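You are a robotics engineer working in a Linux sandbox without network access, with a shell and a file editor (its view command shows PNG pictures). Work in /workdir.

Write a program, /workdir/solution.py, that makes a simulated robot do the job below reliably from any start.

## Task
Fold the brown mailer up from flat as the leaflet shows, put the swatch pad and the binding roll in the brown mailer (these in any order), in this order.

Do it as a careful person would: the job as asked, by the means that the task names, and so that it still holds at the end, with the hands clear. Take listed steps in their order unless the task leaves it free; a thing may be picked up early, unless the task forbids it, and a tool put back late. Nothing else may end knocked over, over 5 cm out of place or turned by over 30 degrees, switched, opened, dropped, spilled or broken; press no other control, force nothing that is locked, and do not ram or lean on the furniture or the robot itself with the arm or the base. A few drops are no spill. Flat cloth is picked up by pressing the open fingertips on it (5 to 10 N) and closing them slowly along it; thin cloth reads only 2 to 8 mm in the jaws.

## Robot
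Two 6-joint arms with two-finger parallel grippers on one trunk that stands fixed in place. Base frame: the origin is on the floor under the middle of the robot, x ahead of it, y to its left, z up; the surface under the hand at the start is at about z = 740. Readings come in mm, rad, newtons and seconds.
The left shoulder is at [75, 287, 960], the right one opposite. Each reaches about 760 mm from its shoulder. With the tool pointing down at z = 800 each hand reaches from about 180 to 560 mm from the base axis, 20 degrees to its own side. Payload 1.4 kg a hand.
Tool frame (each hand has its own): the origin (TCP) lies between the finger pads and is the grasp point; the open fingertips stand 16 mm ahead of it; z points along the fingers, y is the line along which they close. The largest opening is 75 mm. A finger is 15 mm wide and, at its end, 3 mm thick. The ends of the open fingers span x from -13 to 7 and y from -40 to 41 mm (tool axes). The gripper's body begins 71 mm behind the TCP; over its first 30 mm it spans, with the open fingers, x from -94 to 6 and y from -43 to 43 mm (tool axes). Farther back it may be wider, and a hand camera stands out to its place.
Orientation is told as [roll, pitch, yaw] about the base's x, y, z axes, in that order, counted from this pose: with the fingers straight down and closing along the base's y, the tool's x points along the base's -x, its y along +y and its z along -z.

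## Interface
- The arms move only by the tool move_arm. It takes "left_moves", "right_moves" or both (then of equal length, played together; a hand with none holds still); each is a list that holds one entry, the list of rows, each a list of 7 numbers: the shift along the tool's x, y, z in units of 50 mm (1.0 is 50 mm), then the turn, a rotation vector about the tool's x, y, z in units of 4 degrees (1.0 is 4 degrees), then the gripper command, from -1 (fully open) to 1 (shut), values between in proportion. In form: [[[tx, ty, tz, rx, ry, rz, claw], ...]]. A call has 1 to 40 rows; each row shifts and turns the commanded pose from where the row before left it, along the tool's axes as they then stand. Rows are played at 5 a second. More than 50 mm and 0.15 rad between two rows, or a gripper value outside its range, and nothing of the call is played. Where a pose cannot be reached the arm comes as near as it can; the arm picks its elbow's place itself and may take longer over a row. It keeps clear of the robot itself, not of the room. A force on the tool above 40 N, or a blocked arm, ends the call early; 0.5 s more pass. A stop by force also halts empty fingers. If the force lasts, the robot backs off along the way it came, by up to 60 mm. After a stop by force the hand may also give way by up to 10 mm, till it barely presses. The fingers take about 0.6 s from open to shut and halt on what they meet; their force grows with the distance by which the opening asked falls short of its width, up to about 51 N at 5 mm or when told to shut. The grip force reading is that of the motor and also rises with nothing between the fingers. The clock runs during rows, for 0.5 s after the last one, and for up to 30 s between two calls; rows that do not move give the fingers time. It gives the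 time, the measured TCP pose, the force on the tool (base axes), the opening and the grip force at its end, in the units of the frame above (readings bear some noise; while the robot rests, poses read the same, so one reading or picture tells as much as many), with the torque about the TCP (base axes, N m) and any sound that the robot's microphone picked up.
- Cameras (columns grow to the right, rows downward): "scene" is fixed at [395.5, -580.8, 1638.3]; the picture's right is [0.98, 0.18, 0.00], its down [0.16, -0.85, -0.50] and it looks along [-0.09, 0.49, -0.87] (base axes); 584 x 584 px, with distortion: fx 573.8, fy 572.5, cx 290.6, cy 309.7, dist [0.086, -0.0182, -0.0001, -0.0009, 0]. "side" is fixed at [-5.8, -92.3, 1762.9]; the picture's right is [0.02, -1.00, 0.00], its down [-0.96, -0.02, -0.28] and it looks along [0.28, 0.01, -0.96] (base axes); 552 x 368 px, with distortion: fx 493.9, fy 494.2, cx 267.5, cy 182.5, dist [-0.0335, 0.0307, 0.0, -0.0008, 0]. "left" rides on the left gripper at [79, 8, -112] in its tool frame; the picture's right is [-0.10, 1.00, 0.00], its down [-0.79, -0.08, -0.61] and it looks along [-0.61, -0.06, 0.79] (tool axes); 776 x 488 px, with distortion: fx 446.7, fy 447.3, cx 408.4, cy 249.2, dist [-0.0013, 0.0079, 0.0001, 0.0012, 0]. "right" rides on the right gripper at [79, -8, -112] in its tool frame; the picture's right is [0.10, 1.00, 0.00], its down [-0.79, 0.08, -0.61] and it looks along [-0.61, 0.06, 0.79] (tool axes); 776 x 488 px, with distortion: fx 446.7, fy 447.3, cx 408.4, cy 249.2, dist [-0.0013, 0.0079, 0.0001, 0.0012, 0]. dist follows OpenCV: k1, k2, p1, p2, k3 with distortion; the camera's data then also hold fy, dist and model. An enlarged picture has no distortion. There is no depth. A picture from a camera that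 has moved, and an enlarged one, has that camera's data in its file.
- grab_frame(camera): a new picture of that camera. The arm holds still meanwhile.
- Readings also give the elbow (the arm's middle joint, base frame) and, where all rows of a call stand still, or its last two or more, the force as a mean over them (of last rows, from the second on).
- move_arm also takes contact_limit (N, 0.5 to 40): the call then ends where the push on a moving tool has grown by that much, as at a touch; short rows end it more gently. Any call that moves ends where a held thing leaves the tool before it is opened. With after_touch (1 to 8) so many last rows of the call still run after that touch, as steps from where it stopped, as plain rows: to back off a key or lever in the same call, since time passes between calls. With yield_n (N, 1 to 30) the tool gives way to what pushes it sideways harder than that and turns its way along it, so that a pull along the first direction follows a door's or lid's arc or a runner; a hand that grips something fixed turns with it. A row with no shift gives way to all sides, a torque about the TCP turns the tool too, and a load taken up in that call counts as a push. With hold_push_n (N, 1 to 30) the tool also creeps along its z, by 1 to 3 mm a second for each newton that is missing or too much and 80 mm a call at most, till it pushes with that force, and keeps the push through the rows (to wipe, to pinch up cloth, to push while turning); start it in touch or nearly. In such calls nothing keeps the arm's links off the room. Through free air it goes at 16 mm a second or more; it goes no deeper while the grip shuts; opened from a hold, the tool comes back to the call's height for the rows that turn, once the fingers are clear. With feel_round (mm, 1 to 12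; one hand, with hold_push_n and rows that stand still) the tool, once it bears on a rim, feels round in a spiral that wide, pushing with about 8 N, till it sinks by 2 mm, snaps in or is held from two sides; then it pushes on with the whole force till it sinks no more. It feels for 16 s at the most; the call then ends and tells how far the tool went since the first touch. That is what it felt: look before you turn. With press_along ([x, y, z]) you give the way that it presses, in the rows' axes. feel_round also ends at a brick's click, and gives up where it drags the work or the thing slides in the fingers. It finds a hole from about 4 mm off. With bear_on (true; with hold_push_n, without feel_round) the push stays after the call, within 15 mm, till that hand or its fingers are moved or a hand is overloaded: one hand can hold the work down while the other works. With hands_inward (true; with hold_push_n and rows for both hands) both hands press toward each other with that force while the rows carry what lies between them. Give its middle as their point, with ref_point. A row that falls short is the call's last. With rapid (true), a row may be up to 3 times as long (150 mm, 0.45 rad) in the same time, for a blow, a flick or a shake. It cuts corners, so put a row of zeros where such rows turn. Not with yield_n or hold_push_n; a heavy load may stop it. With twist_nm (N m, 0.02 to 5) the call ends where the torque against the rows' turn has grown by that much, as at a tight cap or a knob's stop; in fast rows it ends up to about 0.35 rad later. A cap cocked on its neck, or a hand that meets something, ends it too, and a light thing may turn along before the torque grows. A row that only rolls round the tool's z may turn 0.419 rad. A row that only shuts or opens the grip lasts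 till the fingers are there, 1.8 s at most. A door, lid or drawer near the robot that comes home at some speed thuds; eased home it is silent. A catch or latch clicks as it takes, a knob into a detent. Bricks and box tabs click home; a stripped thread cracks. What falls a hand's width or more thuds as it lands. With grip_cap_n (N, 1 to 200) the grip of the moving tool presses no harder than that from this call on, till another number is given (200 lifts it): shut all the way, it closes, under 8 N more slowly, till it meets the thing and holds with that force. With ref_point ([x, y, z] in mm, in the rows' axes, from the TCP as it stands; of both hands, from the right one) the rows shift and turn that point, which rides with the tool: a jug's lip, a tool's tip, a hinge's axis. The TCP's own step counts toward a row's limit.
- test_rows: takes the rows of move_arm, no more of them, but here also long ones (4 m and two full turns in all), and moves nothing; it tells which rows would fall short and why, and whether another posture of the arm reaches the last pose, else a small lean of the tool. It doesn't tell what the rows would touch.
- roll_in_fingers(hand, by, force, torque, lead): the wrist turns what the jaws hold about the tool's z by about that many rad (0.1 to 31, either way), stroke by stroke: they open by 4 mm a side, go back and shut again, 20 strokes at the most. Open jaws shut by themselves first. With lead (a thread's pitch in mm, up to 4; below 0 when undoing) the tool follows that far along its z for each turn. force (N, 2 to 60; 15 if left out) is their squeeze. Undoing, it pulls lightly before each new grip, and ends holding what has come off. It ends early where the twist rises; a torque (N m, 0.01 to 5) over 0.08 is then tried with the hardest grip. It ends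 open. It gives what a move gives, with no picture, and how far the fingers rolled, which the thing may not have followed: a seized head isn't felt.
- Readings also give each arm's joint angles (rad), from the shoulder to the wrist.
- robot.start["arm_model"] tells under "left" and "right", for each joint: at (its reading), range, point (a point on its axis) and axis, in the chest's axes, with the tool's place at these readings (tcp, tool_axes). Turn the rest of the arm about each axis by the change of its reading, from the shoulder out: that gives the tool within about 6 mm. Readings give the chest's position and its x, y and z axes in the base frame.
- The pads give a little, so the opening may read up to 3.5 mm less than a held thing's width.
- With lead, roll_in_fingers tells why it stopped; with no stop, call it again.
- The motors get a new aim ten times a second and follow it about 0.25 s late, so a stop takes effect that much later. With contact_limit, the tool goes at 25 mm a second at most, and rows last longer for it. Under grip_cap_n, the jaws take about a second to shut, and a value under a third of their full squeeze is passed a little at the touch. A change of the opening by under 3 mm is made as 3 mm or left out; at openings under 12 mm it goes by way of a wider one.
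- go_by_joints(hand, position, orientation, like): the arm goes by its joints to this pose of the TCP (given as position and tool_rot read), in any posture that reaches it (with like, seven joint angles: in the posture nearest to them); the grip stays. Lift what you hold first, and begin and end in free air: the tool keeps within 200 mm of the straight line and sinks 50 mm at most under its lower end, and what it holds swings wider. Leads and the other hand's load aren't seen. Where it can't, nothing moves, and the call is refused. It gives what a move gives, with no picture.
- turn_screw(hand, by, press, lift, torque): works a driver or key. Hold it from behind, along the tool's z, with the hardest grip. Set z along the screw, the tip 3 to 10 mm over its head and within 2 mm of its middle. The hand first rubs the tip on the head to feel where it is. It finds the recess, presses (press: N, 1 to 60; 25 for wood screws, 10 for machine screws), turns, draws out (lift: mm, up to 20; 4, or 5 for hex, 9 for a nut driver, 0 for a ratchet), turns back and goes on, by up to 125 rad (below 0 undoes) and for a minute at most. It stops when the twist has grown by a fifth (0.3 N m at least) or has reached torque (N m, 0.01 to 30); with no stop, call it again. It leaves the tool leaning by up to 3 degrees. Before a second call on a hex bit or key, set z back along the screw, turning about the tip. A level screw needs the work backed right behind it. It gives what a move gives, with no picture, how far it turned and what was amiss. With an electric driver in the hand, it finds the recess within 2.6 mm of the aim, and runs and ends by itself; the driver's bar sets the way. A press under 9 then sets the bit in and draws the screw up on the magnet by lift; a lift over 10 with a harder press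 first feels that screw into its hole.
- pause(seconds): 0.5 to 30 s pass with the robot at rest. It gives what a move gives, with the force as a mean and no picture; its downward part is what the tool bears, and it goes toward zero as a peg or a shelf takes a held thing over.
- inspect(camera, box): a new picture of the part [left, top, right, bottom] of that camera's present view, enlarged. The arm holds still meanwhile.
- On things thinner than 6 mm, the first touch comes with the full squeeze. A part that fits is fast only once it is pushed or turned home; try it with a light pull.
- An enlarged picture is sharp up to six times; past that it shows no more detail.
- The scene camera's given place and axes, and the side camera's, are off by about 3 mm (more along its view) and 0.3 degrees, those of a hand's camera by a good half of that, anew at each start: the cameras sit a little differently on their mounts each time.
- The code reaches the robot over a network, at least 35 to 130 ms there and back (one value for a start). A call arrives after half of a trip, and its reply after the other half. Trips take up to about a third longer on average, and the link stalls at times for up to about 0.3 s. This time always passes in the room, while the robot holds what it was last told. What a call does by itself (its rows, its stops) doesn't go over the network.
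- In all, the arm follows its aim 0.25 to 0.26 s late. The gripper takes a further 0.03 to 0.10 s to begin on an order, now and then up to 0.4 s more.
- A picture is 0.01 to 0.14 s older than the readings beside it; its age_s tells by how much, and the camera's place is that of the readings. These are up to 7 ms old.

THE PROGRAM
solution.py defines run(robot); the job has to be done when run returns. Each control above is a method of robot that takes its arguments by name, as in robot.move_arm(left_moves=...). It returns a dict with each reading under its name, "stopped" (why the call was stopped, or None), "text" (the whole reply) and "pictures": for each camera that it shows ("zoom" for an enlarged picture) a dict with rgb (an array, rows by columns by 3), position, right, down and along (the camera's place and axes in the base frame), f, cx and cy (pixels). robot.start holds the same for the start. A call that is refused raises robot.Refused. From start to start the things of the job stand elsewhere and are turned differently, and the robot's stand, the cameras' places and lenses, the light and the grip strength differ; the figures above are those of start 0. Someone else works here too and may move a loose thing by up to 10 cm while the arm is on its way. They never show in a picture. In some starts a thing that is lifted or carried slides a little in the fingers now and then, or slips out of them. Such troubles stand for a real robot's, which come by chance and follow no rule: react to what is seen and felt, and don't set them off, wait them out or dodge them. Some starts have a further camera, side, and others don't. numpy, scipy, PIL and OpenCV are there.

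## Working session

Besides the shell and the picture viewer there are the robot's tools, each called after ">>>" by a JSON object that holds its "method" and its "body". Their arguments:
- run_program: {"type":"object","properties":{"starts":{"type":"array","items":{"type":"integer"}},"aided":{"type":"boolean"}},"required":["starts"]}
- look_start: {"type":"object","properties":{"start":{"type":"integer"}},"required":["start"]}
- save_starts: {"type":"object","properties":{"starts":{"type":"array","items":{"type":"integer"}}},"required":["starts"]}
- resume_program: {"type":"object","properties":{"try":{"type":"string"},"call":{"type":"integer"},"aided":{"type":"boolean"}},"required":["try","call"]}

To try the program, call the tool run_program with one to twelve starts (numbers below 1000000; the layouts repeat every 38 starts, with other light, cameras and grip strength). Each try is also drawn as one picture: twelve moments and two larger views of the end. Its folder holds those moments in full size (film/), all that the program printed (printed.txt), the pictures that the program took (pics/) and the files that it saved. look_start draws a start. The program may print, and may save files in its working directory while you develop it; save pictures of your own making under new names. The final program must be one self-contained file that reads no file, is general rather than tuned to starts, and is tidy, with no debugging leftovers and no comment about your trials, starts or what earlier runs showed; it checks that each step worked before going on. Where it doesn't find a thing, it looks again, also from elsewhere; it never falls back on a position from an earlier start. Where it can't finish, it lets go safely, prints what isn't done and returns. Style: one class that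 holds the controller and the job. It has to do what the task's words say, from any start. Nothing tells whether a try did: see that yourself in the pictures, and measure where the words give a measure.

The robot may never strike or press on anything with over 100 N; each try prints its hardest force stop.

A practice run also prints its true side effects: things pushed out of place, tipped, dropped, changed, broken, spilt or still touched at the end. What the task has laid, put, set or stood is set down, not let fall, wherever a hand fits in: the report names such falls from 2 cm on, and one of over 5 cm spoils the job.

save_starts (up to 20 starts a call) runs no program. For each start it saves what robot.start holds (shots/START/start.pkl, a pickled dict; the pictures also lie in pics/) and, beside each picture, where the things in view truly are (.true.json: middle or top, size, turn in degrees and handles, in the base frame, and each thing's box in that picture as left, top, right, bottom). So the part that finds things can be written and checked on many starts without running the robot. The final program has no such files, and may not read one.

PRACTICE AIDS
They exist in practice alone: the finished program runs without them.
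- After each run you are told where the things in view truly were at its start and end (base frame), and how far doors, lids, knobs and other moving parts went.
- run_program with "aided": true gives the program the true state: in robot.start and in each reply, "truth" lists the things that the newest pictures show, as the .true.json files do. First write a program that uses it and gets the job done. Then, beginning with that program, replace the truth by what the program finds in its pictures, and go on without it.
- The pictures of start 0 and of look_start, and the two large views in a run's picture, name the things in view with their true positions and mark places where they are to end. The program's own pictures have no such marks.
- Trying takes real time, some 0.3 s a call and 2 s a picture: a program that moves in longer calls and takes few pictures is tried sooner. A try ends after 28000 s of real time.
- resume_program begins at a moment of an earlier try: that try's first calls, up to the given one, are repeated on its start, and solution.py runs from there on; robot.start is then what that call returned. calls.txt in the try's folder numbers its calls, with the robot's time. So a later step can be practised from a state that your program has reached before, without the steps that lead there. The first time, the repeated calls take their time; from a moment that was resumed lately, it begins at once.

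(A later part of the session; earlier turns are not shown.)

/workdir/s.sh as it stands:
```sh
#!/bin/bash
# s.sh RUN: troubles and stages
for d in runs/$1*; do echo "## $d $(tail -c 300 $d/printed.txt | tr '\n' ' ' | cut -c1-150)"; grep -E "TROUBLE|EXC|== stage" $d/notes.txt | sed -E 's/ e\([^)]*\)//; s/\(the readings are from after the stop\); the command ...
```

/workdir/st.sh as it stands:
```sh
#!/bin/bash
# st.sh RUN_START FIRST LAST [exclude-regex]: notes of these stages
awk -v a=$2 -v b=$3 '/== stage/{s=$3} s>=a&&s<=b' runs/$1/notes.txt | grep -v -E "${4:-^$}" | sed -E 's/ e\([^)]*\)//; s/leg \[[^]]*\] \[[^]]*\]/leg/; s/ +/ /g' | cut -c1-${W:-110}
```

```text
truly, at the start (base frame, mm): brown mailer middle [420.0, 154.0, 741.0], turned -78.0 degrees; swatch pad middle [478.0, -136.0, 752.0], turned 47.0 degrees; brown mailer inside top [423.0, 155.0, 743.0], turned -78.0 degrees; binding roll middle [319.0, -153.0, 756.0], turned -172.0 degrees; brown mailer front wall middle [329.0, 134.0, 741.0], turned to 0.0 degrees (shut 90.0, open 0.0); brown mailer left front ear middle [303.0, 260.0, 741.0], turned to -0.0 degrees (shut 90.0, open 0.0); tray middle [439.0, -335.0, 767.0], turned -90.0 degrees; cloth middle [430.0, -679.0, 741.0], its own corners [[295.0, -492.0, 741.0], [296.0, -852.0, 742.0], [556.0, -861.0, 741.0], [555.0, -501.0, 741.0]], 100% lying open; brown mailer right front ear middle [357.0, 9.0, 741.0], turned to -0.0 degrees (shut 90.0, open 0.0); brown mailer left outer wall middle [392.0, 283.0, 741.0], turned to 0.0 degrees (shut 90.0, open 0.0); green tag middle [605.0, -520.0, 780.0], turned -90.0 degrees; brown mailer right outer wall middle [447.0, 24.0, 741.0], turned to 0.0 degrees (shut 90.0, open 0.0); brown mailer left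 wall top middle [385.0, 315.0, 741.0], turned to 0.0 degrees (shut 90.0, open 0.0); brown mailer back wall middle [511.0, 174.0, 741.0], turned to -0.0 degrees (shut 90.0, open 0.0); brown mailer right wall top middle [454.0, -7.0, 741.0], turned to 0.0 degrees (shut 90.0, open 0.0); brown mailer left inner wall middle [378.0, 346.0, 741.0], turned to 0.0 degrees (shut 90.0, open 0.0)
truly, at the end (base frame, mm): brown mailer middle [440.0, 118.0, 741.0], turned -79.0 degrees; swatch pad middle [445.0, 85.0, 755.0], turned 11.0 degrees; brown mailer inside top [443.0, 118.0, 743.0], turned -79.0 degrees; binding roll middle [431.0, 161.0, 759.0], turned -85.0 degrees; brown mailer right lid wing middle [531.0, 20.0, 864.0], turned to -16.9 degrees (shut 90.0, open 0.0); brown mailer right wall top middle [458.0, 19.0, 799.0], turned to 92.8 degrees (shut 90.0, open 0.0); brown mailer right outer wall middle [459.0, 16.0, 771.0], turned to 89.5 degrees (shut 90.0, open 0.0); brown mailer right front ear middle [423.0, 12.0, 770.0], turned to 89.6 degrees (shut 90.0, open 0.0); brown mailer right inner wall middle [458.0, 23.0, 771.0], turned to 86.5 degrees (shut 90.0, open 0.0); brown mailer right back ear middle [493.0, 26.0, 769.0], turned to 89.6 degrees (shut 90.0, open 0.0); brown mailer lid middle [503.0, 130.0, 862.0], turned to 0.2 degrees (shut 90.0, open 0.0); brown mailer tuck flap middle [504.0, 130.0, 950.0], turned to -0.3 degrees (shut 90.0, open 0.0); brown mailer front wall middle [376.0, 105.0, 770.0], turned to 89.4 degrees (shut 90.0, open 0.0); brown mailer back wall middle [503.0, 130.0, 771.0], turned to 89.5 degrees (shut 90.0, open 0.0); brown mailer left lid wing middle [480.0, 241.0, 864.0], turned to 5.6 degrees (shut 90.0, open 0.0);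 brown mailer left wall top middle [421.0, 216.0, 800.0], turned to 80.1 degrees (shut 90.0, open 0.0)
truly, parts that move: brown mailer front wall turns from 90 (shut) to 0 (open) degrees: 0 at the start, 0 to 147.2 on the way, 89.4 at the end; brown mailer left front ear turns from 90 (shut) to 0 (open) degrees: -0 at the start, -29.7 to 156.7 on the way, 89.6 at the end; brown mailer right front ear turns from 90 (shut) to 0 (open) degrees: -0 at the start, -29.7 to 154.8 on the way, 89.6 at the end; brown mailer left outer wall turns from 90 (shut) to 0 (open) degrees: 0 at the start, 0 to 91.6 on the way, 89.6 at the end; brown mailer right outer wall turns from 90 (shut) to 0 (open) degrees: 0 at the start, -0.1 to 90.8 on the way, 89.5 at the end; brown mailer left wall top turns from 90 (shut) to 0 (open) degrees: 0 at the start, -11 to 96.9 on the way, 80.1 at the end; brown mailer back wall turns from 90 (shut) to 0 (open) degrees: -0 at the start, -0.2 to 157.8 on the way, 89.5 at the end; brown mailer right wall top turns from 90 (shut) to 0 (open) degrees: 0 at the start, -0.3 to 99.7 on the way, 92.8 at the end

start 10010: the program ran to its end; ended at 1290 s after 789 calls; force stops 0; side effects: none; picture: runs/155_start10010/film.png
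truly, at the start (base frame, mm): brown mailer middle [325.0, 179.0, 741.0], turned -97.0 degrees; swatch pad middle [448.0, -40.0, 752.0], turned 0.0 degrees; brown mailer inside top [329.0, 178.0, 743.0], turned -97.0 degrees; binding roll middle [338.0, -111.0, 756.0], turned -30.0 degrees; brown mailer left outer wall middle [342.0, 310.0, 741.0], turned to 0.0 degrees (shut 90.0, open 0.0); brown mailer left front ear middle [250.0, 317.0, 741.0], turned to -0.0 degrees (shut 90.0, open 0.0); brown mailer front wall middle [233.0, 190.0, 741.0], turned to 0.0 degrees (shut 90.0, open 0.0); brown mailer left wall top middle [346.0, 342.0, 741.0], turned to 0.0 degrees (shut 90.0, open 0.0); brown mailer left inner wall middle [349.0, 374.0, 741.0], turned to 0.0 degrees (shut 90.0, open 0.0); brown mailer left back ear middle [432.0, 295.0, 741.0], turned to 0.0 degrees (shut 90.0, open 0.0); brown mailer back wall middle [418.0, 167.0, 741.0], turned to -0.0 degrees (shut 90.0, open 0.0); tray middle [389.0, -285.0, 767.0], turned -90.0 degrees; brown mailer right outer wall middle [309.0, 47.0, 741.0], turned to 0.0 degrees (shut 90.0, open 0.0); brown mailer right front ear middle [219.0, 62.0, 741.0], turned to -0.0 degrees (shut 90.0, open 0.0); cloth middle [380.0, -629.0, 741.0], its own corners [[245.0, -442.0, 741.0], [246.0, -802.0, 742.0], [506.0, -811.0, 741.0], [505.0, -451.0, 741.0]], 100% lying open; brown mailer left lid wing middle [524.0, 269.0, 741.0], turned to 0.0 degrees (shut 90.0, open 0.0)
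truly, at the end (base frame, mm): brown mailer middle [441.0, 111.0, 741.0], turned -82.0 degrees; swatch pad middle [444.0, 78.0, 755.0], turned 8.0 degrees; brown mailer inside top [445.0, 112.0, 743.0], turned -82.0 degrees; binding roll middle [430.0, 150.0, 759.0], turned 56.0 degrees; brown mailer right lid wing middle [523.0, 9.0, 864.0], turned to -0.7 degrees (shut 90.0, open 0.0); brown mailer right wall top middle [455.0, 12.0, 799.0], turned to 92.6 degrees (shut 90.0, open 0.0); brown mailer right outer wall middle [456.0, 9.0, 771.0], turned to 89.5 degrees (shut 90.0, open 0.0); brown mailer right inner wall middle [455.0, 16.0, 771.0], turned to 86.7 degrees (shut 90.0, open 0.0); brown mailer right back ear middle [490.0, 17.0, 769.0], turned to 89.6 degrees (shut 90.0, open 0.0); brown mailer lid middle [507.0, 121.0, 862.0], turned to -1.5 degrees (shut 90.0, open 0.0); brown mailer tuck flap middle [509.0, 121.0, 950.0], turned to -0.0 degrees (shut 90.0, open 0.0); brown mailer front wall middle [377.0, 102.0, 770.0], turned to 89.4 degrees (shut 90.0, open 0.0); brown mailer back wall middle [505.0, 121.0, 771.0], turned to 89.8 degrees (shut 90.0, open 0.0); brown mailer left lid wing middle [489.0, 233.0, 864.0], turned to 3.6 degrees (shut 90.0, open 0.0); tray middle [389.0, -285.0, 767.0], turned -90.0 degrees; brown mailer left wall top middle [427.0, 211.0, 799.0], turned to 92.0 degrees (shut 90.0, open 0.0)
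truly, parts that move: brown mailer left outer wall turns from 90 (shut) to 0 (open) degrees: 0 at the start, 0 to 91.5 on the way, 89.5 at the end; brown mailer left front ear turns from 90 (shut) to 0 (open) degrees: -0 at the start, -41.2 to 164.2 on the way, 89.6 at the end; brown mailer front wall turns from 90 (shut) to 0 (open) degrees: 0 at the start, 0 to 149.9 on the way, 89.4 at the end; brown mailer left wall top turns from 90 (shut) to 0 (open) degrees: 0 at the start, 0 to 98.6 on the way, 92 at the end; brown mailer left inner wall turns from 90 (shut) to 0 (open) degrees: 0 at the start, -0.1 to 111.3 on the way, 87.3 at the end; brown mailer left back ear turns from 90 (shut) to 0 (open) degrees: 0 at the start, -68.2 to 151.8 on the way, 89.6 at the end; brown mailer back wall turns from 90 (shut) to 0 (open) degrees: -0 at the start, -0.1 to 157.7 on the way, 89.8 at the end; brown mailer right outer wall turns from 90 (shut) to 0 (open) degrees: 0 at the start, -0.1 to 90.7 on the way, 89.5 at the end
```

```bash
cd /workdir && cp final_153.py solution.py; ./s.sh 155 | cut -c1-150 | uniq | head -70
```

```text
## runs/155_start1001 
  last stage 25 at 1165.0
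## runs/155_start10010 
  last stage 25 at 1290.4
## runs/155_start2002 
  s2 [319] the rim of the front wall slips off the finger: l(-70,62,92) g75/0  M[ 3 -3  0] 
  s19 [1318] right outer not folded
  s19 [1391] right outer not folded
  s20 [1551] the tabs of the right side do not click home: r(-70,220,149) g0/46  M[2 3 0] 
  s23 [1696] the swatch pad is not between the fingers: r(-137,218,6) g0/23   
  last stage 25 at 1751.4
## runs/155_start3003 
  s3 [231] the rim of the back wall slips off the finger: l(72,113,88) g75/0   
  s3 [329] the finger does not catch the rim of the back wall: l(87,115,21) g71/0   
  s8 [679]  (stopped in row 2 (left hand):  at 40 N ): r(56,128,35) g0/42 Rbe=27 M[-1  5  0] 
  s14 [1044] left outer not folded
  s14 [1112] left outer not folded
   ... x4
  s14 [1293]  (stopped in row 7 (right hand):  at 40 N ): l(-18,180,16) g75/0  M[  2 -11   1] 
  s14 [1371] left outer not folded
  s14 [1439] left outer not folded
  s14 [1480]  (stopped in row 7 (right hand):  at 40 N ): l(-14,182,15) g75/0 Rbe=88 M[ 0 -7  1] 
  s14 [1524]  (stopped in row 7 (right hand):  at 40 N ): l(-18,185,15) g75/0  M[ 1 -6  1] 
   ... x3
  s14 [1645] left outer not folded
  s14 [1696] the finger does not get under the side: l(-14,209,34) g75/0   
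  s14 EXC Trouble the finger does not get under the side ['persist:1964']
  last stage 14 at 996.7
## runs/155_start4004 
  s1 [86] the swatch pad is not between the fingers: r(57,306,5) g0/10   
  s2 [181]  (stopped in row 8 (left hand):  at 40 N ): l(-90,67,8) g64/0   
  s2 [233]  (stopped in row 2 (left hand):  at 40 N ): l(-95,65,9) g62/0  M[-4  2  0] 
  s2 [262]  (stopped in row 3 (left hand):  at 40 N ): l(-90,68,7) g66/0   
  s19 [1154] right outer not folded
  last stage 25 at 1401.8
## runs/155_start5005 
  s2 [204]  (stopped in row 3 (left hand):  at 40 N ): l(-91,66,7) g61/0   
  s2 [249]  (stopped in row 5 (left hand):  at 40 N ): l(-99,65,6) g68/0   
  s2 [362] the finger does not catch the rim of the front wall: l(-92,67,18) g74/0   
  s3 [514] the finger does not catch the rim of the back wall: l(90,116,18) g71/0  M[ 0 -3  0] 
  s14 [1148] the finger does not get under the side: l(-16,208,32) g75/0  M[ 4 -3 -2] 
  s14 [1224] left outer not folded
  s22 [1699] the binding roll is not between the fingers: r(-99,168,9) g0/11   
  last stage 25 at 1853.2
## runs/155_start6006 
  s20 [1084] the tabs of the right side do not click home: r(-71,220,150) g0/42   
  s23 [1280] the swatch pad is not between the fingers: r(-95,221,7) g0/23   
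  last stage 25 at 1341.8
## runs/155_start7007 
  s14 [915] left outer not folded
  last stage 25 at 1372.2
## runs/155_start8008 
  s2 [209] the rim of the front wall slips off the finger: l(-72,65,92) g75/0  M[-4 -3  1] 
  s2 [254] the rim of the front wall slips off the finger: l(-70,65,90) g75/0   
  s19 [1149] right outer not folded
  s23 [1417] the swatch pad is not where it was put: r(-28,31,103) g64/0   
  last stage 25 at 1437.8
## runs/155_start9009 
  s2 [133]  (stopped in row 2 (left hand):  at 40 N ): l(-110,62,3) g62/3  M[-15  -8  -1] 
  s8 [522]  (stopped in row 3 (left hand):  at 40 N ): r(60,123,36) g0/42 Rbe=20 M[-1 13 -2] H(-3,2,10) 
  last stage 25 at 1333.0
```

```bash
cd /workdir && W=130 ./st.sh 155_start3003 14 14 'saw|leg|true' | head -40
```

```text
== stage 14 at 996.7
[997] look63 n207 a0.96 Lo:-0/0 Lt:1/0: l(-71,220,151) F(1,0,0) g75/0 
[1000] look64 n49 a1.00 : l(-16,189,100) F(0,0,2) g75/0 
[1009] rim 4.2: l(-14,194,14) F(-2,10,10) g75/3 M[ 0 -7 1] 
[1010] rim 4.9: l(-14,194,14) F(-1,11,9) g75/4 M[ 0 -7 1] 
[1011] lift3 2: l(-17,190,17) F(1,8,1) g75/3 M[ 0 -7 1] 
[1012] lift6 -23: l(-18,166,26) F(0,1,-2) g75/0 M[ 0 -7 1] 
[1016] held: l(-18,166,26) F(0,1,-1) g75/0 M[ 0 -7 1] 
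[1018] free: l(-17,215,61) F(0,0,-1) g75/0 M[ 0 -7 1] 
[1026] under 4.6: l(-18,180,37) F(1,0,-1) g75/0 M[ 0 -7 1] 
[1028] up196: l(-18,162,43) F(1,0,-1) g75/0 M[ 0 -7 1] 
[1029] up178: l(-19,142,57) F(1,0,0) g75/0 M[ 0 -7 1] 
[1030] up168: l(-17,131,73) F(0,1,-1) g75/0 M[ 0 -7 1] 
[1032] up152: l(-18,115,88) F(0,0,-1) g75/0 M[ 0 -7 1] 
[1033] up130: l(-18,94,99) F(-1,0,0) g75/0 M[ 0 -7 1] 
[1034] up108: l(-19,72,104) F(1,0,-1) g75/0 M[ 0 -7 1] 
[1044] look65 n196 a0.96 Lo:-2/0 Lt:2/-0: l(-69,226,151) F(1,1,0) g75/0 
[1044] TROUBLE the crease of the left outer panel does not stay folded: l(-69,226,151) F(1,1,0) g75/0 
[1053] look66 n203 a0.91 : l(-67,224,151) F(1,0,0) g75/0 Rfe=86 M[-3 -1 0] 
[1064] hold: r(15,41,0) F(-1,-1,12) g50/0 
[1065] hold: r(13,42,-3) F(-2,1,20) g50/0 
[1066] hold: r(11,43,-5) F(-1,0,21) g50/0 
[1067] look67 n206 a0.94 Lo:-1/0 Lt:-3/-0: l(-72,219,151) F(2,0,1) g75/0 
[1070] look68 n51 a1.00 : l(-17,189,101) F(-1,0,1) g75/0 
[1078] rim 4.3: l(-17,194,14) F(-1,12,8) g75/2 M[ 1 -8 1] 
[1079] lift3 -20: l(-18,169,22) F(1,0,1) g75/0 M[ 1 -8 1] 
[1080] lift6 -47: l(-18,143,28) F(-1,0,-1) g75/0 M[ 1 -8 1] 
[1084] held: l(-18,143,28) F(0,0,0) g75/0 M[ 1 -8 1] 
[1086] free: l(-17,216,61) F(-1,-1,0) g75/0 M[ 1 -8 1] 
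[1093] under 5.2: l(-19,181,37) F(1,1,-1) g75/0 M[ 1 -8 1] 
[1095] up196: l(-19,162,44) F(2,0,-2) g75/0 M[ 1 -8 1] 
[1096] up178: l(-18,143,57) F(1,0,-2) g75/0 M[ 1 -8 1] 
[1097] up168: l(-17,131,74) F(0,-1,0) g75/0 M[ 1 -8 1] 
[1099] up152: l(-18,116,89) F(1,0,-1) g75/0 M[ 1 -8 1] 
[1100] up130: l(-19,94,100) F(0,1,0) g75/0 M[ 1 -8 1] 
[1102] up108: l(-19,72,105) F(0,0,0) g75/0 M[ 1 -8 1] 
[1112] look69 n204 a0.93 Lo:-1/0 Lt:-3/-0: l(-68,227,152) F(1,-1,1) g75/0 
[1112] TROUBLE the crease of the left outer panel does not stay folded: l(-68,227,152) F(1,-1,1) g75/0 
[1120] look70 n193 a0.91 : r(-55,214,152) F(-3,0,0) g50/0 back=88 
[1131] slid: r(18,40,3) F(-5,2,8) g50/0 
```

```bash
cd /workdir && cmp solution.py final_153.py && echo same && wc -l solution.py && grep -n "def bend_rim_up" -A75 src/d_job.py
```

```text
same
1949 solution.py
374:    def bend_rim_up(self, hand):
375-        """Pushes a flat side's rim in and up till its top crease gives."""
376-        def step(v, z, *push, **more):
377-            return self.side_step(hand, v, z, 12, JAWS, 1, push or (0, 0), least=14, **more)
378-
379-        self.travel(hand, step(225, 90))
380-        self.look(hand)
381-        table, extra = max(self.land(hand, step(236, 0)), -3), 0.8 * (self.attempt % 5)
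382-        self.move(hand, step(236, table, 0, -6))
383-        for _ in range(4):
384-            self.move(hand, step(225, table, -11 - extra, -7, speed=2, rows=3))
385-            self.note(f'rim {table:.1f}')
386-            if abs(self.bearing(hand) - 7) < 3:
387-                break
388-            table += (self.bearing(hand) - 7) / 5
389-        low, shift = self.tip(hand)[2], 0
390-        for z in (3, 6, 12, 22, 31, 38, 43, 47, 50, 53, 56):
391-            v, force = 163 + np.sqrt(62 ** 2 - z ** 2), max(9 - z / 16, 6.5) + extra
392-            self.move(hand, step(v + shift, table + z, -force, 0, rows=2))
393-            ahead = self.tip(hand, OUTER_TIP)[1] - v
394-            self.note(f'lift{z} {ahead:.0f}')
395-            if ahead < shift - 2.1 * force or self.tip(hand)[2] > low + 45.5:
396-                break
397-            if z < 20:
398-                shift = np.clip(ahead - 2, -20, 8)
399-        self.wait(4)
400-        self.note('held')
401-
402-    def raise_side(self, hand, outer):
403-        """Gets a fingertip under a side, close to its top crease, and swings the side up."""
404-        def step(v, z, *push, roll=38, **more):
405-            return self.side_step(hand, v, z, roll, JAWS, 1, push or (0, 0), least=14, **more)
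406-
407-        self.bend_rim_up(hand)
408-        self.move(hand, step(222, np.clip(self.tip(hand, OUTER_TIP)[2], 8, 42), roll=20, speed=8),
409-                  step(245, 35, speed=10))
410-        self.note('free')
411-        table = self.level[hand] = self.land(hand, step(240, 0))
412-        self.move(hand, step(238, table + 4, rows=3), step(214, table + 4, -2, 0, speed=4))
413-        self.note(f'under {table:.1f}')
414-        if self.tip(hand, OUTER_TIP)[1] > 219:
415-            self.move(hand, step(238, table + 5, speed=6))
416-            raise Trouble('the finger does not get under the side')
417-        for v, z, *push in ((196, 10, -2, 0), (178, 22, -3, 1), (168, 37, -3, 2), (152, 53, -3, 1),
418-                            (130, 65, -3, 0), (108, 70, -3, 0)):
419-            self.move(hand, step(v, table + z, *push, speed=6))
420-            self.note(f'up{v}')
421-        self.wait(5)
422-        self.move(hand, step(150, 74, speed=12), step(205, 72, speed=14), step(235, 100))
423-        self.angles.update({outer: 44, f'{hand} top': 20, f'{hand} inner': 7})
424-
425-    def trace(self, hand, finger, *path):
426-        """Leads a fingertip across a side: each entry is its v and z, roll, opening and push."""
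427-        for v, z, roll, opening, *push in path:
428-            self.move(hand,
429-                      self.side_step(hand, v, z, roll, opening, finger, push, speed=7, rows=3))
430-            self.note(f'{v},{z:.0f}')
431-
432-    def crease_top(self, hand):
433-        """Pushes a side upright, feels up it for its narrow top strip and presses that over."""
434-        step = partial(self.side_step, hand)
435-        self.travel(hand, step(230, 92, 40, 13, 1))
436-        self.move(hand, step(205, 55, 45, 13, -1))
437-        self.trace(hand, -1, (160, 50, 42, 13, -1, 0), (128, 56, 36, 13, -2, 0))
438-        for z in np.arange(61, 71, 3) + self.level[hand]:
439-            self.trace(hand, -1, (108, z, 20, 13, -1, 0), (103, z, 15, 13, -8, -5))
440-            if self.tip(hand)[1] < 98:
441-                break
442-            relief = self.ease / 2 + max(self.load(hand) - 18, 0)
443-            self.trace(hand, -1, (100, z - 3, 10, 13, -7 - relief / 3, min(relief - 14, -5)))
444-            relief += max(self.load(hand) - 28, 0)
445-            self.trace(hand, -1, (98, z - 5, 5, 13, -4 - relief / 3, min(relief - 18, -5)))
446-            self.wait(4)
447-            self.note('held')
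448-        self.trace(hand, -1, (110, 76, 15, 13, 0, 0), (175, 85, 25, 13, 0, 0))
449-
```

```bash
cd /workdir && grep -n "def raise_side" -A110 src/d_job.py
```

```text
402:    def raise_side(self, hand, outer):
403-        """Gets a fingertip under a side, close to its top crease, and swings the side up."""
404-        def step(v, z, *push, roll=38, **more):
405-            return self.side_step(hand, v, z, roll, JAWS, 1, push or (0, 0), least=14, **more)
406-
407-        self.bend_rim_up(hand)
408-        self.move(hand, step(222, np.clip(self.tip(hand, OUTER_TIP)[2], 8, 42), roll=20, speed=8),
409-                  step(245, 35, speed=10))
410-        self.note('free')
411-        table = self.level[hand] = self.land(hand, step(240, 0))
412-        self.move(hand, step(238, table + 4, rows=3), step(214, table + 4, -2, 0, speed=4))
413-        self.note(f'under {table:.1f}')
414-        if self.tip(hand, OUTER_TIP)[1] > 219:
415-            self.move(hand, step(238, table + 5, speed=6))
416-            raise Trouble('the finger does not get under the side')
417-        for v, z, *push in ((196, 10, -2, 0), (178, 22, -3, 1), (168, 37, -3, 2), (152, 53, -3, 1),
418-                            (130, 65, -3, 0), (108, 70, -3, 0)):
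419-            self.move(hand, step(v, table + z, *push, speed=6))
420-            self.note(f'up{v}')
421-        self.wait(5)
422-        self.move(hand, step(150, 74, speed=12), step(205, 72, speed=14), step(235, 100))
423-        self.angles.update({outer: 44, f'{hand} top': 20, f'{hand} inner': 7})
424-
425-    def trace(self, hand, finger, *path):
426-        """Leads a fingertip across a side: each entry is its v and z, roll, opening and push."""
427-        for v, z, roll, opening, *push in path:
428-            self.move(hand,
429-                      self.side_step(hand, v, z, roll, opening, finger, push, speed=7, rows=3))
430-            self.note(f'{v},{z:.0f}')
431-
432-    def crease_top(self, hand):
433-        """Pushes a side upright, feels up it for its narrow top strip and presses that over."""
434-        step = partial(self.side_step, hand)
435-        self.travel(hand, step(230, 92, 40, 13, 1))
436-        self.move(hand, step(205, 55, 45, 13, -1))
437-        self.trace(hand, -1, (160, 50, 42, 13, -1, 0), (128, 56, 36, 13, -2, 0))
438-        for z in np.arange(61, 71, 3) + self.level[hand]:
439-            self.trace(hand, -1, (108, z, 20, 13, -1, 0), (103, z, 15, 13, -8, -5))
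440-            if self.tip(hand)[1] < 98:
441-                break
442-            relief = self.ease / 2 + max(self.load(hand) - 18, 0)
443-            self.trace(hand, -1, (100, z - 3, 10, 13, -7 - relief / 3, min(relief - 14, -5)))
444-            relief += max(self.load(hand) - 28, 0)
445-            self.trace(hand, -1, (98, z - 5, 5, 13, -4 - relief / 3, min(relief - 18, -5)))
446-            self.wait(4)
447-            self.note('held')
448-        self.trace(hand, -1, (110, 76, 15, 13, 0, 0), (175, 85, 25, 13, 0, 0))
449-
450-    def roll_side(self, hand):
451-        """Pushes a side upright between the open fingertips and rolls its inner wall over."""
452-        step = partial(self.side_step, hand)
453-        self.move(hand, step(185, 115, 45, self.opening[hand], -1),
454-                  step(175, 66, 50, 66, -1, rows=4))
455-        self.trace(hand, -1, (150, 66, 50, 66, 0, 0), (122, 74, 50, 64, -1, 0),
456-                   (104, 77, 50, 57, -2, 0), (86, 76, 46, 50, -3, 0), (68, 70, 34, 45, -4, -1),
457-                   (67, 59, 22, 43, -3, -4), (69, 43, 12, 37, -2, -4), (73, 30, 0, 33, -1, -2),
458-                   (85, 23, 0, 22, 0, 0))
459-
460-    def pinch_side(self, hand):
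461-        """Squeezes a side shut and draws its inner wall down, so that the tabs enter the slots."""
462-        for z in (18, 13, 11):
463-            self.move(hand, Step(self.tip(hand), push=-8 * UP, rows=2))
464-            self.grip(hand, 0, grip_cap_n=200)
465-            self.wait(1)
466-            self.note('pinch')
467-            if self.width(hand) < 11:
468-                break
469-            self.move(hand, Step(self.tip(hand), rows=2))
470-            self.grip(hand, self.width(hand) + 11)
471-            self.move(hand, self.side_step(hand, 99, z, 0, self.opening[hand], speed=5, rows=2))
472-        if not 6 < self.width(hand) < 11:
473-            raise Trouble('the side is not between the fingers')
474-        clicks = self.clicks
475-        self.move(hand, Step(self.tip(hand), rows=2))
476-        self.grip(hand, 13)
477-        if self.tip(hand)[2] < 22:
478-            self.move(hand, Step(vec(*self.tip(hand)[:2], 26), rows=3))
479-        self.grip(hand, 6.5, grip_cap_n=26)
480-        self.note('regrip')
481-        for cap in (26, 22, 19, 17, 15, 13):
482-            if self.clicks >= clicks + 2 or self.tip(hand)[2] < 13:
483-                break
484-            self.move(hand, Step(self.tip(hand), push=-28 * UP, rows=3), grip_cap_n=cap)
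485-            self.note(f'slide{cap}')
486-        self.move(hand, Step(self.tip(hand), rows=3))
487-        self.grip(hand, 26, grip_cap_n=200)
488-        self.move(hand, self.side_step(hand, 100, 78, 0, 26))
489-
490-    def press_side(self, hand, shift):
491-        step = partial(self.side_step, hand, shift=shift)
492-        self.move(hand, step(100, 78, 0, 0, rows=4))
493-        self.land(hand, step(99, 62, 0, 0))
494-        for force in (14, 22):
495-            self.move(hand, Step(self.tip(hand), push=-force * UP, rows=3))
496-            self.note(f'press{force}')
497-        self.move(hand, step(99.5, 66, 0, 0, rows=3), step(100, 82, 0, 0))
498-
499-    def close_side(self, hand):
500-        """Rolls a side shut and presses it down till both its tabs have clicked home."""
501-        self.hold(OTHER[hand], f'{hand} side')
502-        self.review(hand)
503-        if self.angles.get(f'{hand} inner', 0) < 45:
504-            self.crease_top(hand)
505-        if self.clicks < 2:
506-            self.angles.update({f'{hand} outer': 50, f'{hand} top': 37, f'{hand} inner': 70})
507-            self.roll_side(hand)
508-            self.pinch_side(hand)
509-            self.press_side(hand, 0)
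510-            if self.clicks == 1:
511-                self.press_side(hand, 25)
512-            self.move(hand, self.side_step(hand, 130, 130, 10, 0))
```

```bash
cd /workdir && W=120 ./st.sh 155_start3003 14 14 'saw|leg|true' | cut -c1-150 | head -170
```

```text
== stage 14 at 996.7
[997] look63 n207 a0.96 Lo:-0/0 Lt:1/0: l(-71,220,151) F(1,0,0) g75/0 
[1000] look64 n49 a1.00 : l(-16,189,100) F(0,0,2) g75/0 
[1009] rim 4.2: l(-14,194,14) F(-2,10,10) g75/3 M[ 0 -7 1] 
[1010] rim 4.9: l(-14,194,14) F(-1,11,9) g75/4 M[ 0 -7 1] 
[1011] lift3 2: l(-17,190,17) F(1,8,1) g75/3 M[ 0 -7 1] 
[1012] lift6 -23: l(-18,166,26) F(0,1,-2) g75/0 M[ 0 -7 1] 
[1016] held: l(-18,166,26) F(0,1,-1) g75/0 M[ 0 -7 1] 
[1018] free: l(-17,215,61) F(0,0,-1) g75/0 M[ 0 -7 1] 
[1026] under 4.6: l(-18,180,37) F(1,0,-1) g75/0 M[ 0 -7 1] 
[1028] up196: l(-18,162,43) F(1,0,-1) g75/0 M[ 0 -7 1] 
[1029] up178: l(-19,142,57) F(1,0,0) g75/0 M[ 0 -7 1] 
[1030] up168: l(-17,131,73) F(0,1,-1) g75/0 M[ 0 -7 1] 
[1032] up152: l(-18,115,88) F(0,0,-1) g75/0 M[ 0 -7 1] 
[1033] up130: l(-18,94,99) F(-1,0,0) g75/0 M[ 0 -7 1] 
[1034] up108: l(-19,72,104) F(1,0,-1) g75/0 M[ 0 -7 1] 
[1044] look65 n196 a0.96 Lo:-2/0 Lt:2/-0: l(-69,226,151) F(1,1,0) g75/0 
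[1044] TROUBLE the crease of the left outer panel does not stay folded: l(-69,226,151) F(1,1,0) g75/0 
[1053] look66 n203 a0.91 : l(-67,224,151) F(1,0,0) g75/0 Rfe=86 M[-3 -1 0] 
[1064] hold: r(15,41,0) F(-1,-1,12) g50/0 
[1065] hold: r(13,42,-3) F(-2,1,20) g50/0 
[1066] hold: r(11,43,-5) F(-1,0,21) g50/0 
[1067] look67 n206 a0.94 Lo:-1/0 Lt:-3/-0: l(-72,219,151) F(2,0,1) g75/0 
[1070] look68 n51 a1.00 : l(-17,189,101) F(-1,0,1) g75/0 
[1078] rim 4.3: l(-17,194,14) F(-1,12,8) g75/2 M[ 1 -8 1] 
[1079] lift3 -20: l(-18,169,22) F(1,0,1) g75/0 M[ 1 -8 1] 
[1080] lift6 -47: l(-18,143,28) F(-1,0,-1) g75/0 M[ 1 -8 1] 
[1084] held: l(-18,143,28) F(0,0,0) g75/0 M[ 1 -8 1] 
[1086] free: l(-17,216,61) F(-1,-1,0) g75/0 M[ 1 -8 1] 
[1093] under 5.2: l(-19,181,37) F(1,1,-1) g75/0 M[ 1 -8 1] 
[1095] up196: l(-19,162,44) F(2,0,-2) g75/0 M[ 1 -8 1] 
[1096] up178: l(-18,143,57) F(1,0,-2) g75/0 M[ 1 -8 1] 
[1097] up168: l(-17,131,74) F(0,-1,0) g75/0 M[ 1 -8 1] 
[1099] up152: l(-18,116,89) F(1,0,-1) g75/0 M[ 1 -8 1] 
[1100] up130: l(-19,94,100) F(0,1,0) g75/0 M[ 1 -8 1] 
[1102] up108: l(-19,72,105) F(0,0,0) g75/0 M[ 1 -8 1] 
[1112] look69 n204 a0.93 Lo:-1/0 Lt:-3/-0: l(-68,227,152) F(1,-1,1) g75/0 
[1112] TROUBLE the crease of the left outer panel does not stay folded: l(-68,227,152) F(1,-1,1) g75/0 
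[1120] look70 n193 a0.91 : r(-55,214,152) F(-3,0,0) g50/0 back=88 
[1131] slid: r(18,40,3) F(-5,2,8) g50/0 
[1132] slid: r(17,41,3) F(-2,4,6) g50/0 M[-2 -5 2] 
[1133] slid: r(19,39,4) F(-2,2,5) g50/0 M[-1 -4 2] 
[1134] slid: r(19,39,3) F(-3,2,7) g50/0 M[-1 -4 2] 
[1135] hold: r(17,41,0) F(-1,1,13) g50/0 M[-1 -4 2] 
[1137] hold: r(15,43,-3) F(-2,2,19) g50/0 M[-1 -4 2] 
[1138] hold: r(13,44,-5) F(-1,1,20) g50/0 M[-1 -4 2] 
[1138] look71 n208 a0.97 Lo:-1/0 Lt:-3/-0: l(-64,226,152) F(-2,0,0) g75/0 
[1141] look72 n50 a0.95 : l(-17,189,101) F(-2,0,0) g75/0 
[1150] rim 3.9: l(-18,196,14) F(-3,12,6) g75/2 M[ 1 -7 2] 
[1151] lift3 -23: l(-19,167,22) F(1,1,-1) g75/0 M[ 1 -7 2] 
[1156] held: l(-18,163,25) F(0,0,-1) g75/0 M[ 1 -7 2] 
[1158] free: l(-16,215,61) F(-2,-1,2) g75/0 M[ 1 -7 2] 
[1166] under 4.8: l(-19,181,37) F(2,1,-1) g75/0 lid=0 M[ 1 -7 2] 
[1167] up196: l(-19,162,43) F(1,1,-1) g75/0 M[ 1 -7 2] 
[1168] up178: l(-18,142,58) F(2,2,-2) g75/0 M[ 1 -7 2] 
[1170] up168: l(-18,131,74) F(0,0,-1) g75/0 M[ 1 -7 2] 
[1171] up152: l(-18,115,89) F(1,0,-2) g75/0 M[ 1 -7 2] 
[1173] up130: l(-18,94,100) F(0,0,-2) g75/0 M[ 1 -7 1] 
[1174] up108: l(-19,73,104) F(0,0,1) g75/0 M[ 1 -7 2] 
[1185] look73 n202 a0.98 Lo:-2/0 Lt:1/-0: l(-67,227,150) F(-3,0,-1) g75/0 
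[1185] TROUBLE the crease of the left outer panel does not stay folded: l(-67,227,150) F(-3,0,-1) g75/0 
[1194] look74 n188 a0.93 : l(-59,227,150) F(1,0,0) g75/0 M[-4 -1 0] 
[1204] hold: r(14,41,0) F(-1,-1,10) g50/0 
[1206] hold: r(12,42,-2) F(-1,0,17) g50/0 
[1207] hold: r(8,44,-6) F(-2,0,22) g50/0 
[1208] look75 n206 a0.97 Lo:-0/0 Lt:-3/-0: l(-70,220,150) F(3,-1,1) g75/0 
[1210] look76 n50 a0.92 : l(-15,189,99) F(-3,0,-1) g75/0 
[1219] rim 4.3: l(-15,194,14) F(1,14,12) g75/3 M[ 1 -11 1] 
[1220] rim 5.4: l(-15,194,14) F(-1,14,10) g75/2 M[ 1 -11 1] 
[1221] lift3 -12: l(-16,177,20) F(0,0,-1) g75/0 M[ 1 -11 1] 
[1222] lift6 -43: l(-15,146,28) F(1,0,-1) g75/0 M[ 1 -11 1] 
[1226] held: l(-15,146,28) F(0,0,0) g75/0 M[ 1 -11 1] 
[1228] free: l(-15,216,59) F(-2,-1,1) g75/0 M[ 1 -11 1] 
[1235] under 5.5: l(-16,181,36) F(0,0,0) g75/0 M[ 1 -11 1] 
[1236] up196: l(-17,162,42) F(1,0,0) g75/0 M[ 1 -11 1] 
[1238] up178: l(-17,143,56) F(1,1,1) g75/0 M[ 1 -11 1] 
[1239] up168: l(-15,131,73) F(-2,0,1) g75/0 M[ 1 -11 1] 
[1240] up152: l(-16,116,88) F(0,0,-1) g75/0 M[ 1 -10 1] 
[1242] up130: l(-16,95,99) F(1,0,-1) g75/0 M[ 1 -10 1] 
[1243] up108: l(-16,73,104) F(-2,0,0) g75/0 M[ 1 -10 1] 
[1254] look77 n203 a0.96 Lo:-0/0 Lt:-3/-0: l(-70,230,150) F(1,0,0) g75/0 
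[1254] TROUBLE the crease of the left outer panel does not stay folded: l(-70,230,150) F(1,0,0) g75/0 
[1262] look78 n191 a0.90 : r(-54,212,152) F(-2,1,0) g50/0 
[1273] slid: r(16,38,3) F(0,1,4) g50/0 
[1274] slid: r(15,39,4) F(0,2,6) g50/0 M[-4 -9 2] 
[1275] slid: r(16,38,4) F(-3,2,4) g50/0 M[-3 -9 2] 
[1276] slid: r(18,37,4) F(0,0,5) g50/0 front=84 M[-1 -7 2] 
[1278] hold: r(15,37,1) F(0,1,11) g50/0 M[-1 -7 2] 
[1279] hold: r(13,39,-3) F(-2,2,18) g50/0 M[-1 -7 2] 
[1280] hold: r(11,40,-5) F(-2,3,21) g50/0 M[-1 -7 2] 
[1281] look79 n203 a0.97 Lo:-1/0 Lt:-3/-0: l(-60,231,151) F(-1,1,-1) g75/0 
[1284] look80 n49 a0.94 : l(-15,190,100) F(-1,0,1) g75/0 
[1293] TROUBLE a move ended early (stopped in row 7 (right hand): the force on the tool passed its limit at 40 N (the re
[1306] look81 n187 a0.94 : l(-48,243,149) F(1,0,0) g75/0 
[1317] slid: r(16,37,3) F(0,2,6) g50/0 M[2 3 0] 
[1318] slid: r(16,38,3) F(-3,3,7) g50/1 M[ 1 -5 2] 
[1319] slid: r(17,37,4) F(-2,3,7) g50/0 M[ 2 -3 2] 
[1320] slid: r(17,37,4) F(-1,2,8) g50/0 M[ 2 -3 2] 
[1322] hold: r(15,38,0) F(-1,0,12) g50/0 M[ 2 -3 2] 
[1323] hold: r(13,39,-2) F(-2,2,19) g50/0 M[ 2 -3 2] 
[1324] hold: r(11,41,-6) F(-2,2,22) g50/0 M[ 2 -3 2] 
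[1325] look82 n209 a0.98 Lo:-1/0 Lt:-3/0: l(-67,224,150) F(-2,0,-1) g75/0 
[1328] look83 n50 a0.96 : l(-14,190,100) F(0,1,1) g75/0 
[1336] rim 4.1: l(-15,200,13) F(-1,12,12) g75/2 
[1337] rim 5.2: l(-13,199,13) F(-2,13,9) g75/2 
[1338] lift3 8: l(-15,196,15) F(0,10,-1) g75/3 
[1339] lift6 -14: l(-16,175,24) F(3,1,-2) g75/0 
[1343] held: l(-16,173,24) F(1,0,-1) g75/0 
[1345] free: l(-15,215,60) F(-1,-1,0) g75/0 
[1352] under 4.8: l(-16,182,35) F(0,0,0) g75/0 
[1354] up196: l(-17,162,42) F(0,0,-2) g75/0 
[1355] up178: l(-16,143,56) F(-2,0,1) g75/0 
[1356] up168: l(-16,131,72) F(-1,1,-2) g75/0 
[1358] up152: l(-16,116,87) F(1,0,-2) g75/0 
[1360] up130: l(-17,95,97) F(1,1,-2) g75/0 
[1361] up108: l(-18,73,103) F(1,0,-1) g75/0 
[1371] look84 n204 a0.99 Lo:-1/0 Lt:-3/-0: l(-69,220,149) F(-1,-1,-1) g75/0 
[1371] TROUBLE the crease of the left outer panel does not stay folded: l(-69,220,149) F(-1,-1,-1) g75/0 
[1380] look85 n182 a0.90 : r(-53,210,151) F(-1,0,0) g50/0 
[1390] hold: r(13,39,0) F(-1,0,11) g50/0 
[1391] hold: r(11,40,-2) F(-1,2,19) g50/0 
[1392] hold: r(10,41,-4) F(-1,1,20) g50/0 
[1393] look86 n209 a0.96 Lo:-0/0 Lt:-3/-0: l(-71,220,150) F(2,0,0) g75/0 
[1396] look87 n49 a0.94 : l(-15,189,99) F(-1,1,0) g75/0 
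[1404] rim 4.1: l(-19,205,12) F(-3,15,19) g75/2 
[1405] rim 6.5: l(-17,202,13) F(0,12,6) g75/2 
[1406] lift3 -22: l(-16,167,23) F(0,0,-1) g75/0 
[1411] held: l(-16,165,24) F(1,0,-1) g75/0 
[1413] free: l(-14,216,59) F(-1,-2,0) g75/0 
[1420] under 5.2: l(-16,182,36) F(0,1,1) g75/0 
[1422] up196: l(-16,163,42) F(1,0,0) g75/0 
[1423] up178: l(-16,142,56) F(1,0,0) g75/0 
[1424] up168: l(-15,131,72) F(1,0,-1) g75/0 
[1426] up152: l(-16,116,87) F(0,1,-1) g75/0 
[1427] up130: l(-17,95,98) F(0,0,-1) g75/0 
[1429] up108: l(-17,72,103) F(0,0,0) g75/0 
[1439] look88 n210 a0.96 Lo:-0/0 Lt:-4/-0: l(-70,218,151) F(2,0,0) g75/0 
[1439] TROUBLE the crease of the left outer panel does not stay folded: l(-70,218,151) F(2,0,0) g75/0 
[1448] look89 n205 a0.91 : l(-61,226,151) F(1,0,1) g75/0 Rfe=84 M[-4 -2 0] 
[1458] slid: r(15,37,3) F(-2,2,5) g50/0 M[-3 -1 0] 
[1459] slid: r(14,38,4) F(-3,3,6) g50/0 M[-8 -8 1] 
[1460] slid: r(16,36,4) F(-2,3,5) g50/0 M[-5 -7 1] 
[1462] slid: r(16,36,4) F(-1,2,5) g50/0 M[-5 -7 1] 
[1463] hold: r(14,37,1) F(1,0,13) g50/0 M[-5 -7 1] 
[1464] hold: r(12,37,-2) F(-1,3,17) g50/0 M[-5 -7 1] 
[1465] hold: r(9,40,-6) F(0,0,20) g50/0 M[-5 -7 1] 
[1466] hold: r(8,40,-7) F(2,1,22) g50/0 M[-5 -7 1] 
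[1467] look90 n200 a0.95 Lo:-1/0 Lt:-3/-0: l(-62,228,151) F(-2,0,0) g75/0 
[1470] look91 n48 a0.94 : l(-15,191,101) F(0,0,1) g75/0 
[1480] TROUBLE a move ended early (stopped in row 7 (right hand): the force on the tool passed its limit at 40 N (the re
[1492] look92 n182 a0.97 : r(-48,199,149) F(3,0,0) g50/0 
[1503] slid: r(17,37,3) F(-3,2,7) g50/0 M[3 3 0] 
[1504] slid: r(17,38,3) F(-4,4,7) g50/0 M[ 1 -2 1] 
[1506] slid: r(18,37,3) F(-1,2,6) g50/0 M[ 2 -2 1] 
[1507] slid: r(18,37,3) F(-1,2,8) g50/0 M[ 2 -2 1] 
[1508] hold: r(16,38,0) F(-1,2,14) g50/0 M[ 2 -2 1] 
[1509] hold: r(14,39,-3) F(-1,2,20) g50/0 M[ 2 -2 1] 
[1510] hold: r(12,40,-5) F(-3,3,22) g50/0 M[ 2 -2 1] 
[1511] look93 n209 a0.98 Lo:-0/0 Lt:-3/1: l(-68,223,150) F(1,0,1) g75/0 
[1514] look94 n47 a0.96 : l(-14,190,100) F(1,1,0) g75/0 
[1524] TROUBLE a move ended early (stopped in row 7 (right hand): the force on the tool passed its limit at 40 N (the re
[1536] look95 n200 a0.92 : l(-52,237,150) F(0,1,0) g75/0 
[1547] slid: r(16,37,3) F(-4,3,8) g50/0 M[1 3 0] 
[1548] slid: r(15,38,3) F(0,1,7) g50/0 M[ 0 -3 1] 
[1550] slid: r(18,36,4) F(-1,2,5) g50/0 M[ 2 -1 1] 
[1551] slid: r(18,36,4) F(-2,2,7) g50/0 M[ 2 -1 1] 
[1552] hold: r(16,37,0) F(-3,2,13) g50/0 M[ 2 -1 1] 
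[1553] hold: r(14,38,-2) F(-1,1,19) g50/0 M[ 2 -1 1] 
[1554] hold: r(13,40,-5) F(-2,2,22) g50/0 M[ 2 -1 1] 
[1555] look96 n208 a0.98 Lo:-0/0 Lt:-3/1: l(-70,221,150) F(-1,-1,0) g75/0 
```

```bash
cd /workdir && ls -d */155_start3003 2>/dev/null; ls | head -100 | tr '\n' ' '; cat st.sh; grep -n "def fold_side\|def stage\|def attempt\|def try_\|def lift_side\|def stand_side\|raise_side" src/*.py
```

```text
runs/155_start3003
__pycache__ b.sh cal.py caldata.py cho.py dev.py dry.py e.py e1.py e147.py e149.py e150.py e151.py e152.py e1_.py e2.py e3.py ed.py f.sh fin.py final.py final_150.py final_153.py fits.pkl g.sh geo.py grid0.pkl grid1.pkl h.sh k.sh kk.sh layouts.pkl lib.py lint.py mk.sh mont.py n.sh o1.txt o2.txt off.py pics r.sh runs s.sh scan0.pkl scan1.pkl sh.py shots smoke.py solution.py src src_088 src_093 src_099 src_114 src_119 src_120 src_123 src_124 src_132 src_134 src_141 src_143 src_146 src_149 src_152 st.sh start0 sweep.pkl t1.py t10.py t100.py t101.py t102.py t103.py t104.py t105.py t106.py t107.py t11.py t110.py t12.py t120.py t13.py t130.py t131.py t132.py t133.py t134.py t14.py t140.py t141.py t142.py t143.py t144.py t145.py t146.py t147.py t15.py t152.py #!/bin/bash
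# st.sh RUN_START FIRST LAST [exclude-regex]: notes of these stages
awk -v a=$2 -v b=$3 '/== stage/{s=$3} s>=a&&s<=b' runs/$1/notes.txt | grep -v -E "${4:-^$}" | sed -E 's/ e\([^)]*\)//; s/leg \[[^]]*\] \[[^]]*\]/leg/; s/ +/ /g' | cut -c1-${W:-110}
src/d_job.py:402:    def raise_side(self, hand, outer):
src/e_pack.py:183:    def try_carry(self, name, find_spots, height):
src/e_pack.py:363:            'raising the left side': bend('left', self.raise_side, 'left outer', 25, 'left side'),
src/e_pack.py:369:                bend('right', self.raise_side, 'right outer', 25, 'right side'),
src/e_pack.py:409:    def stages(self):
```

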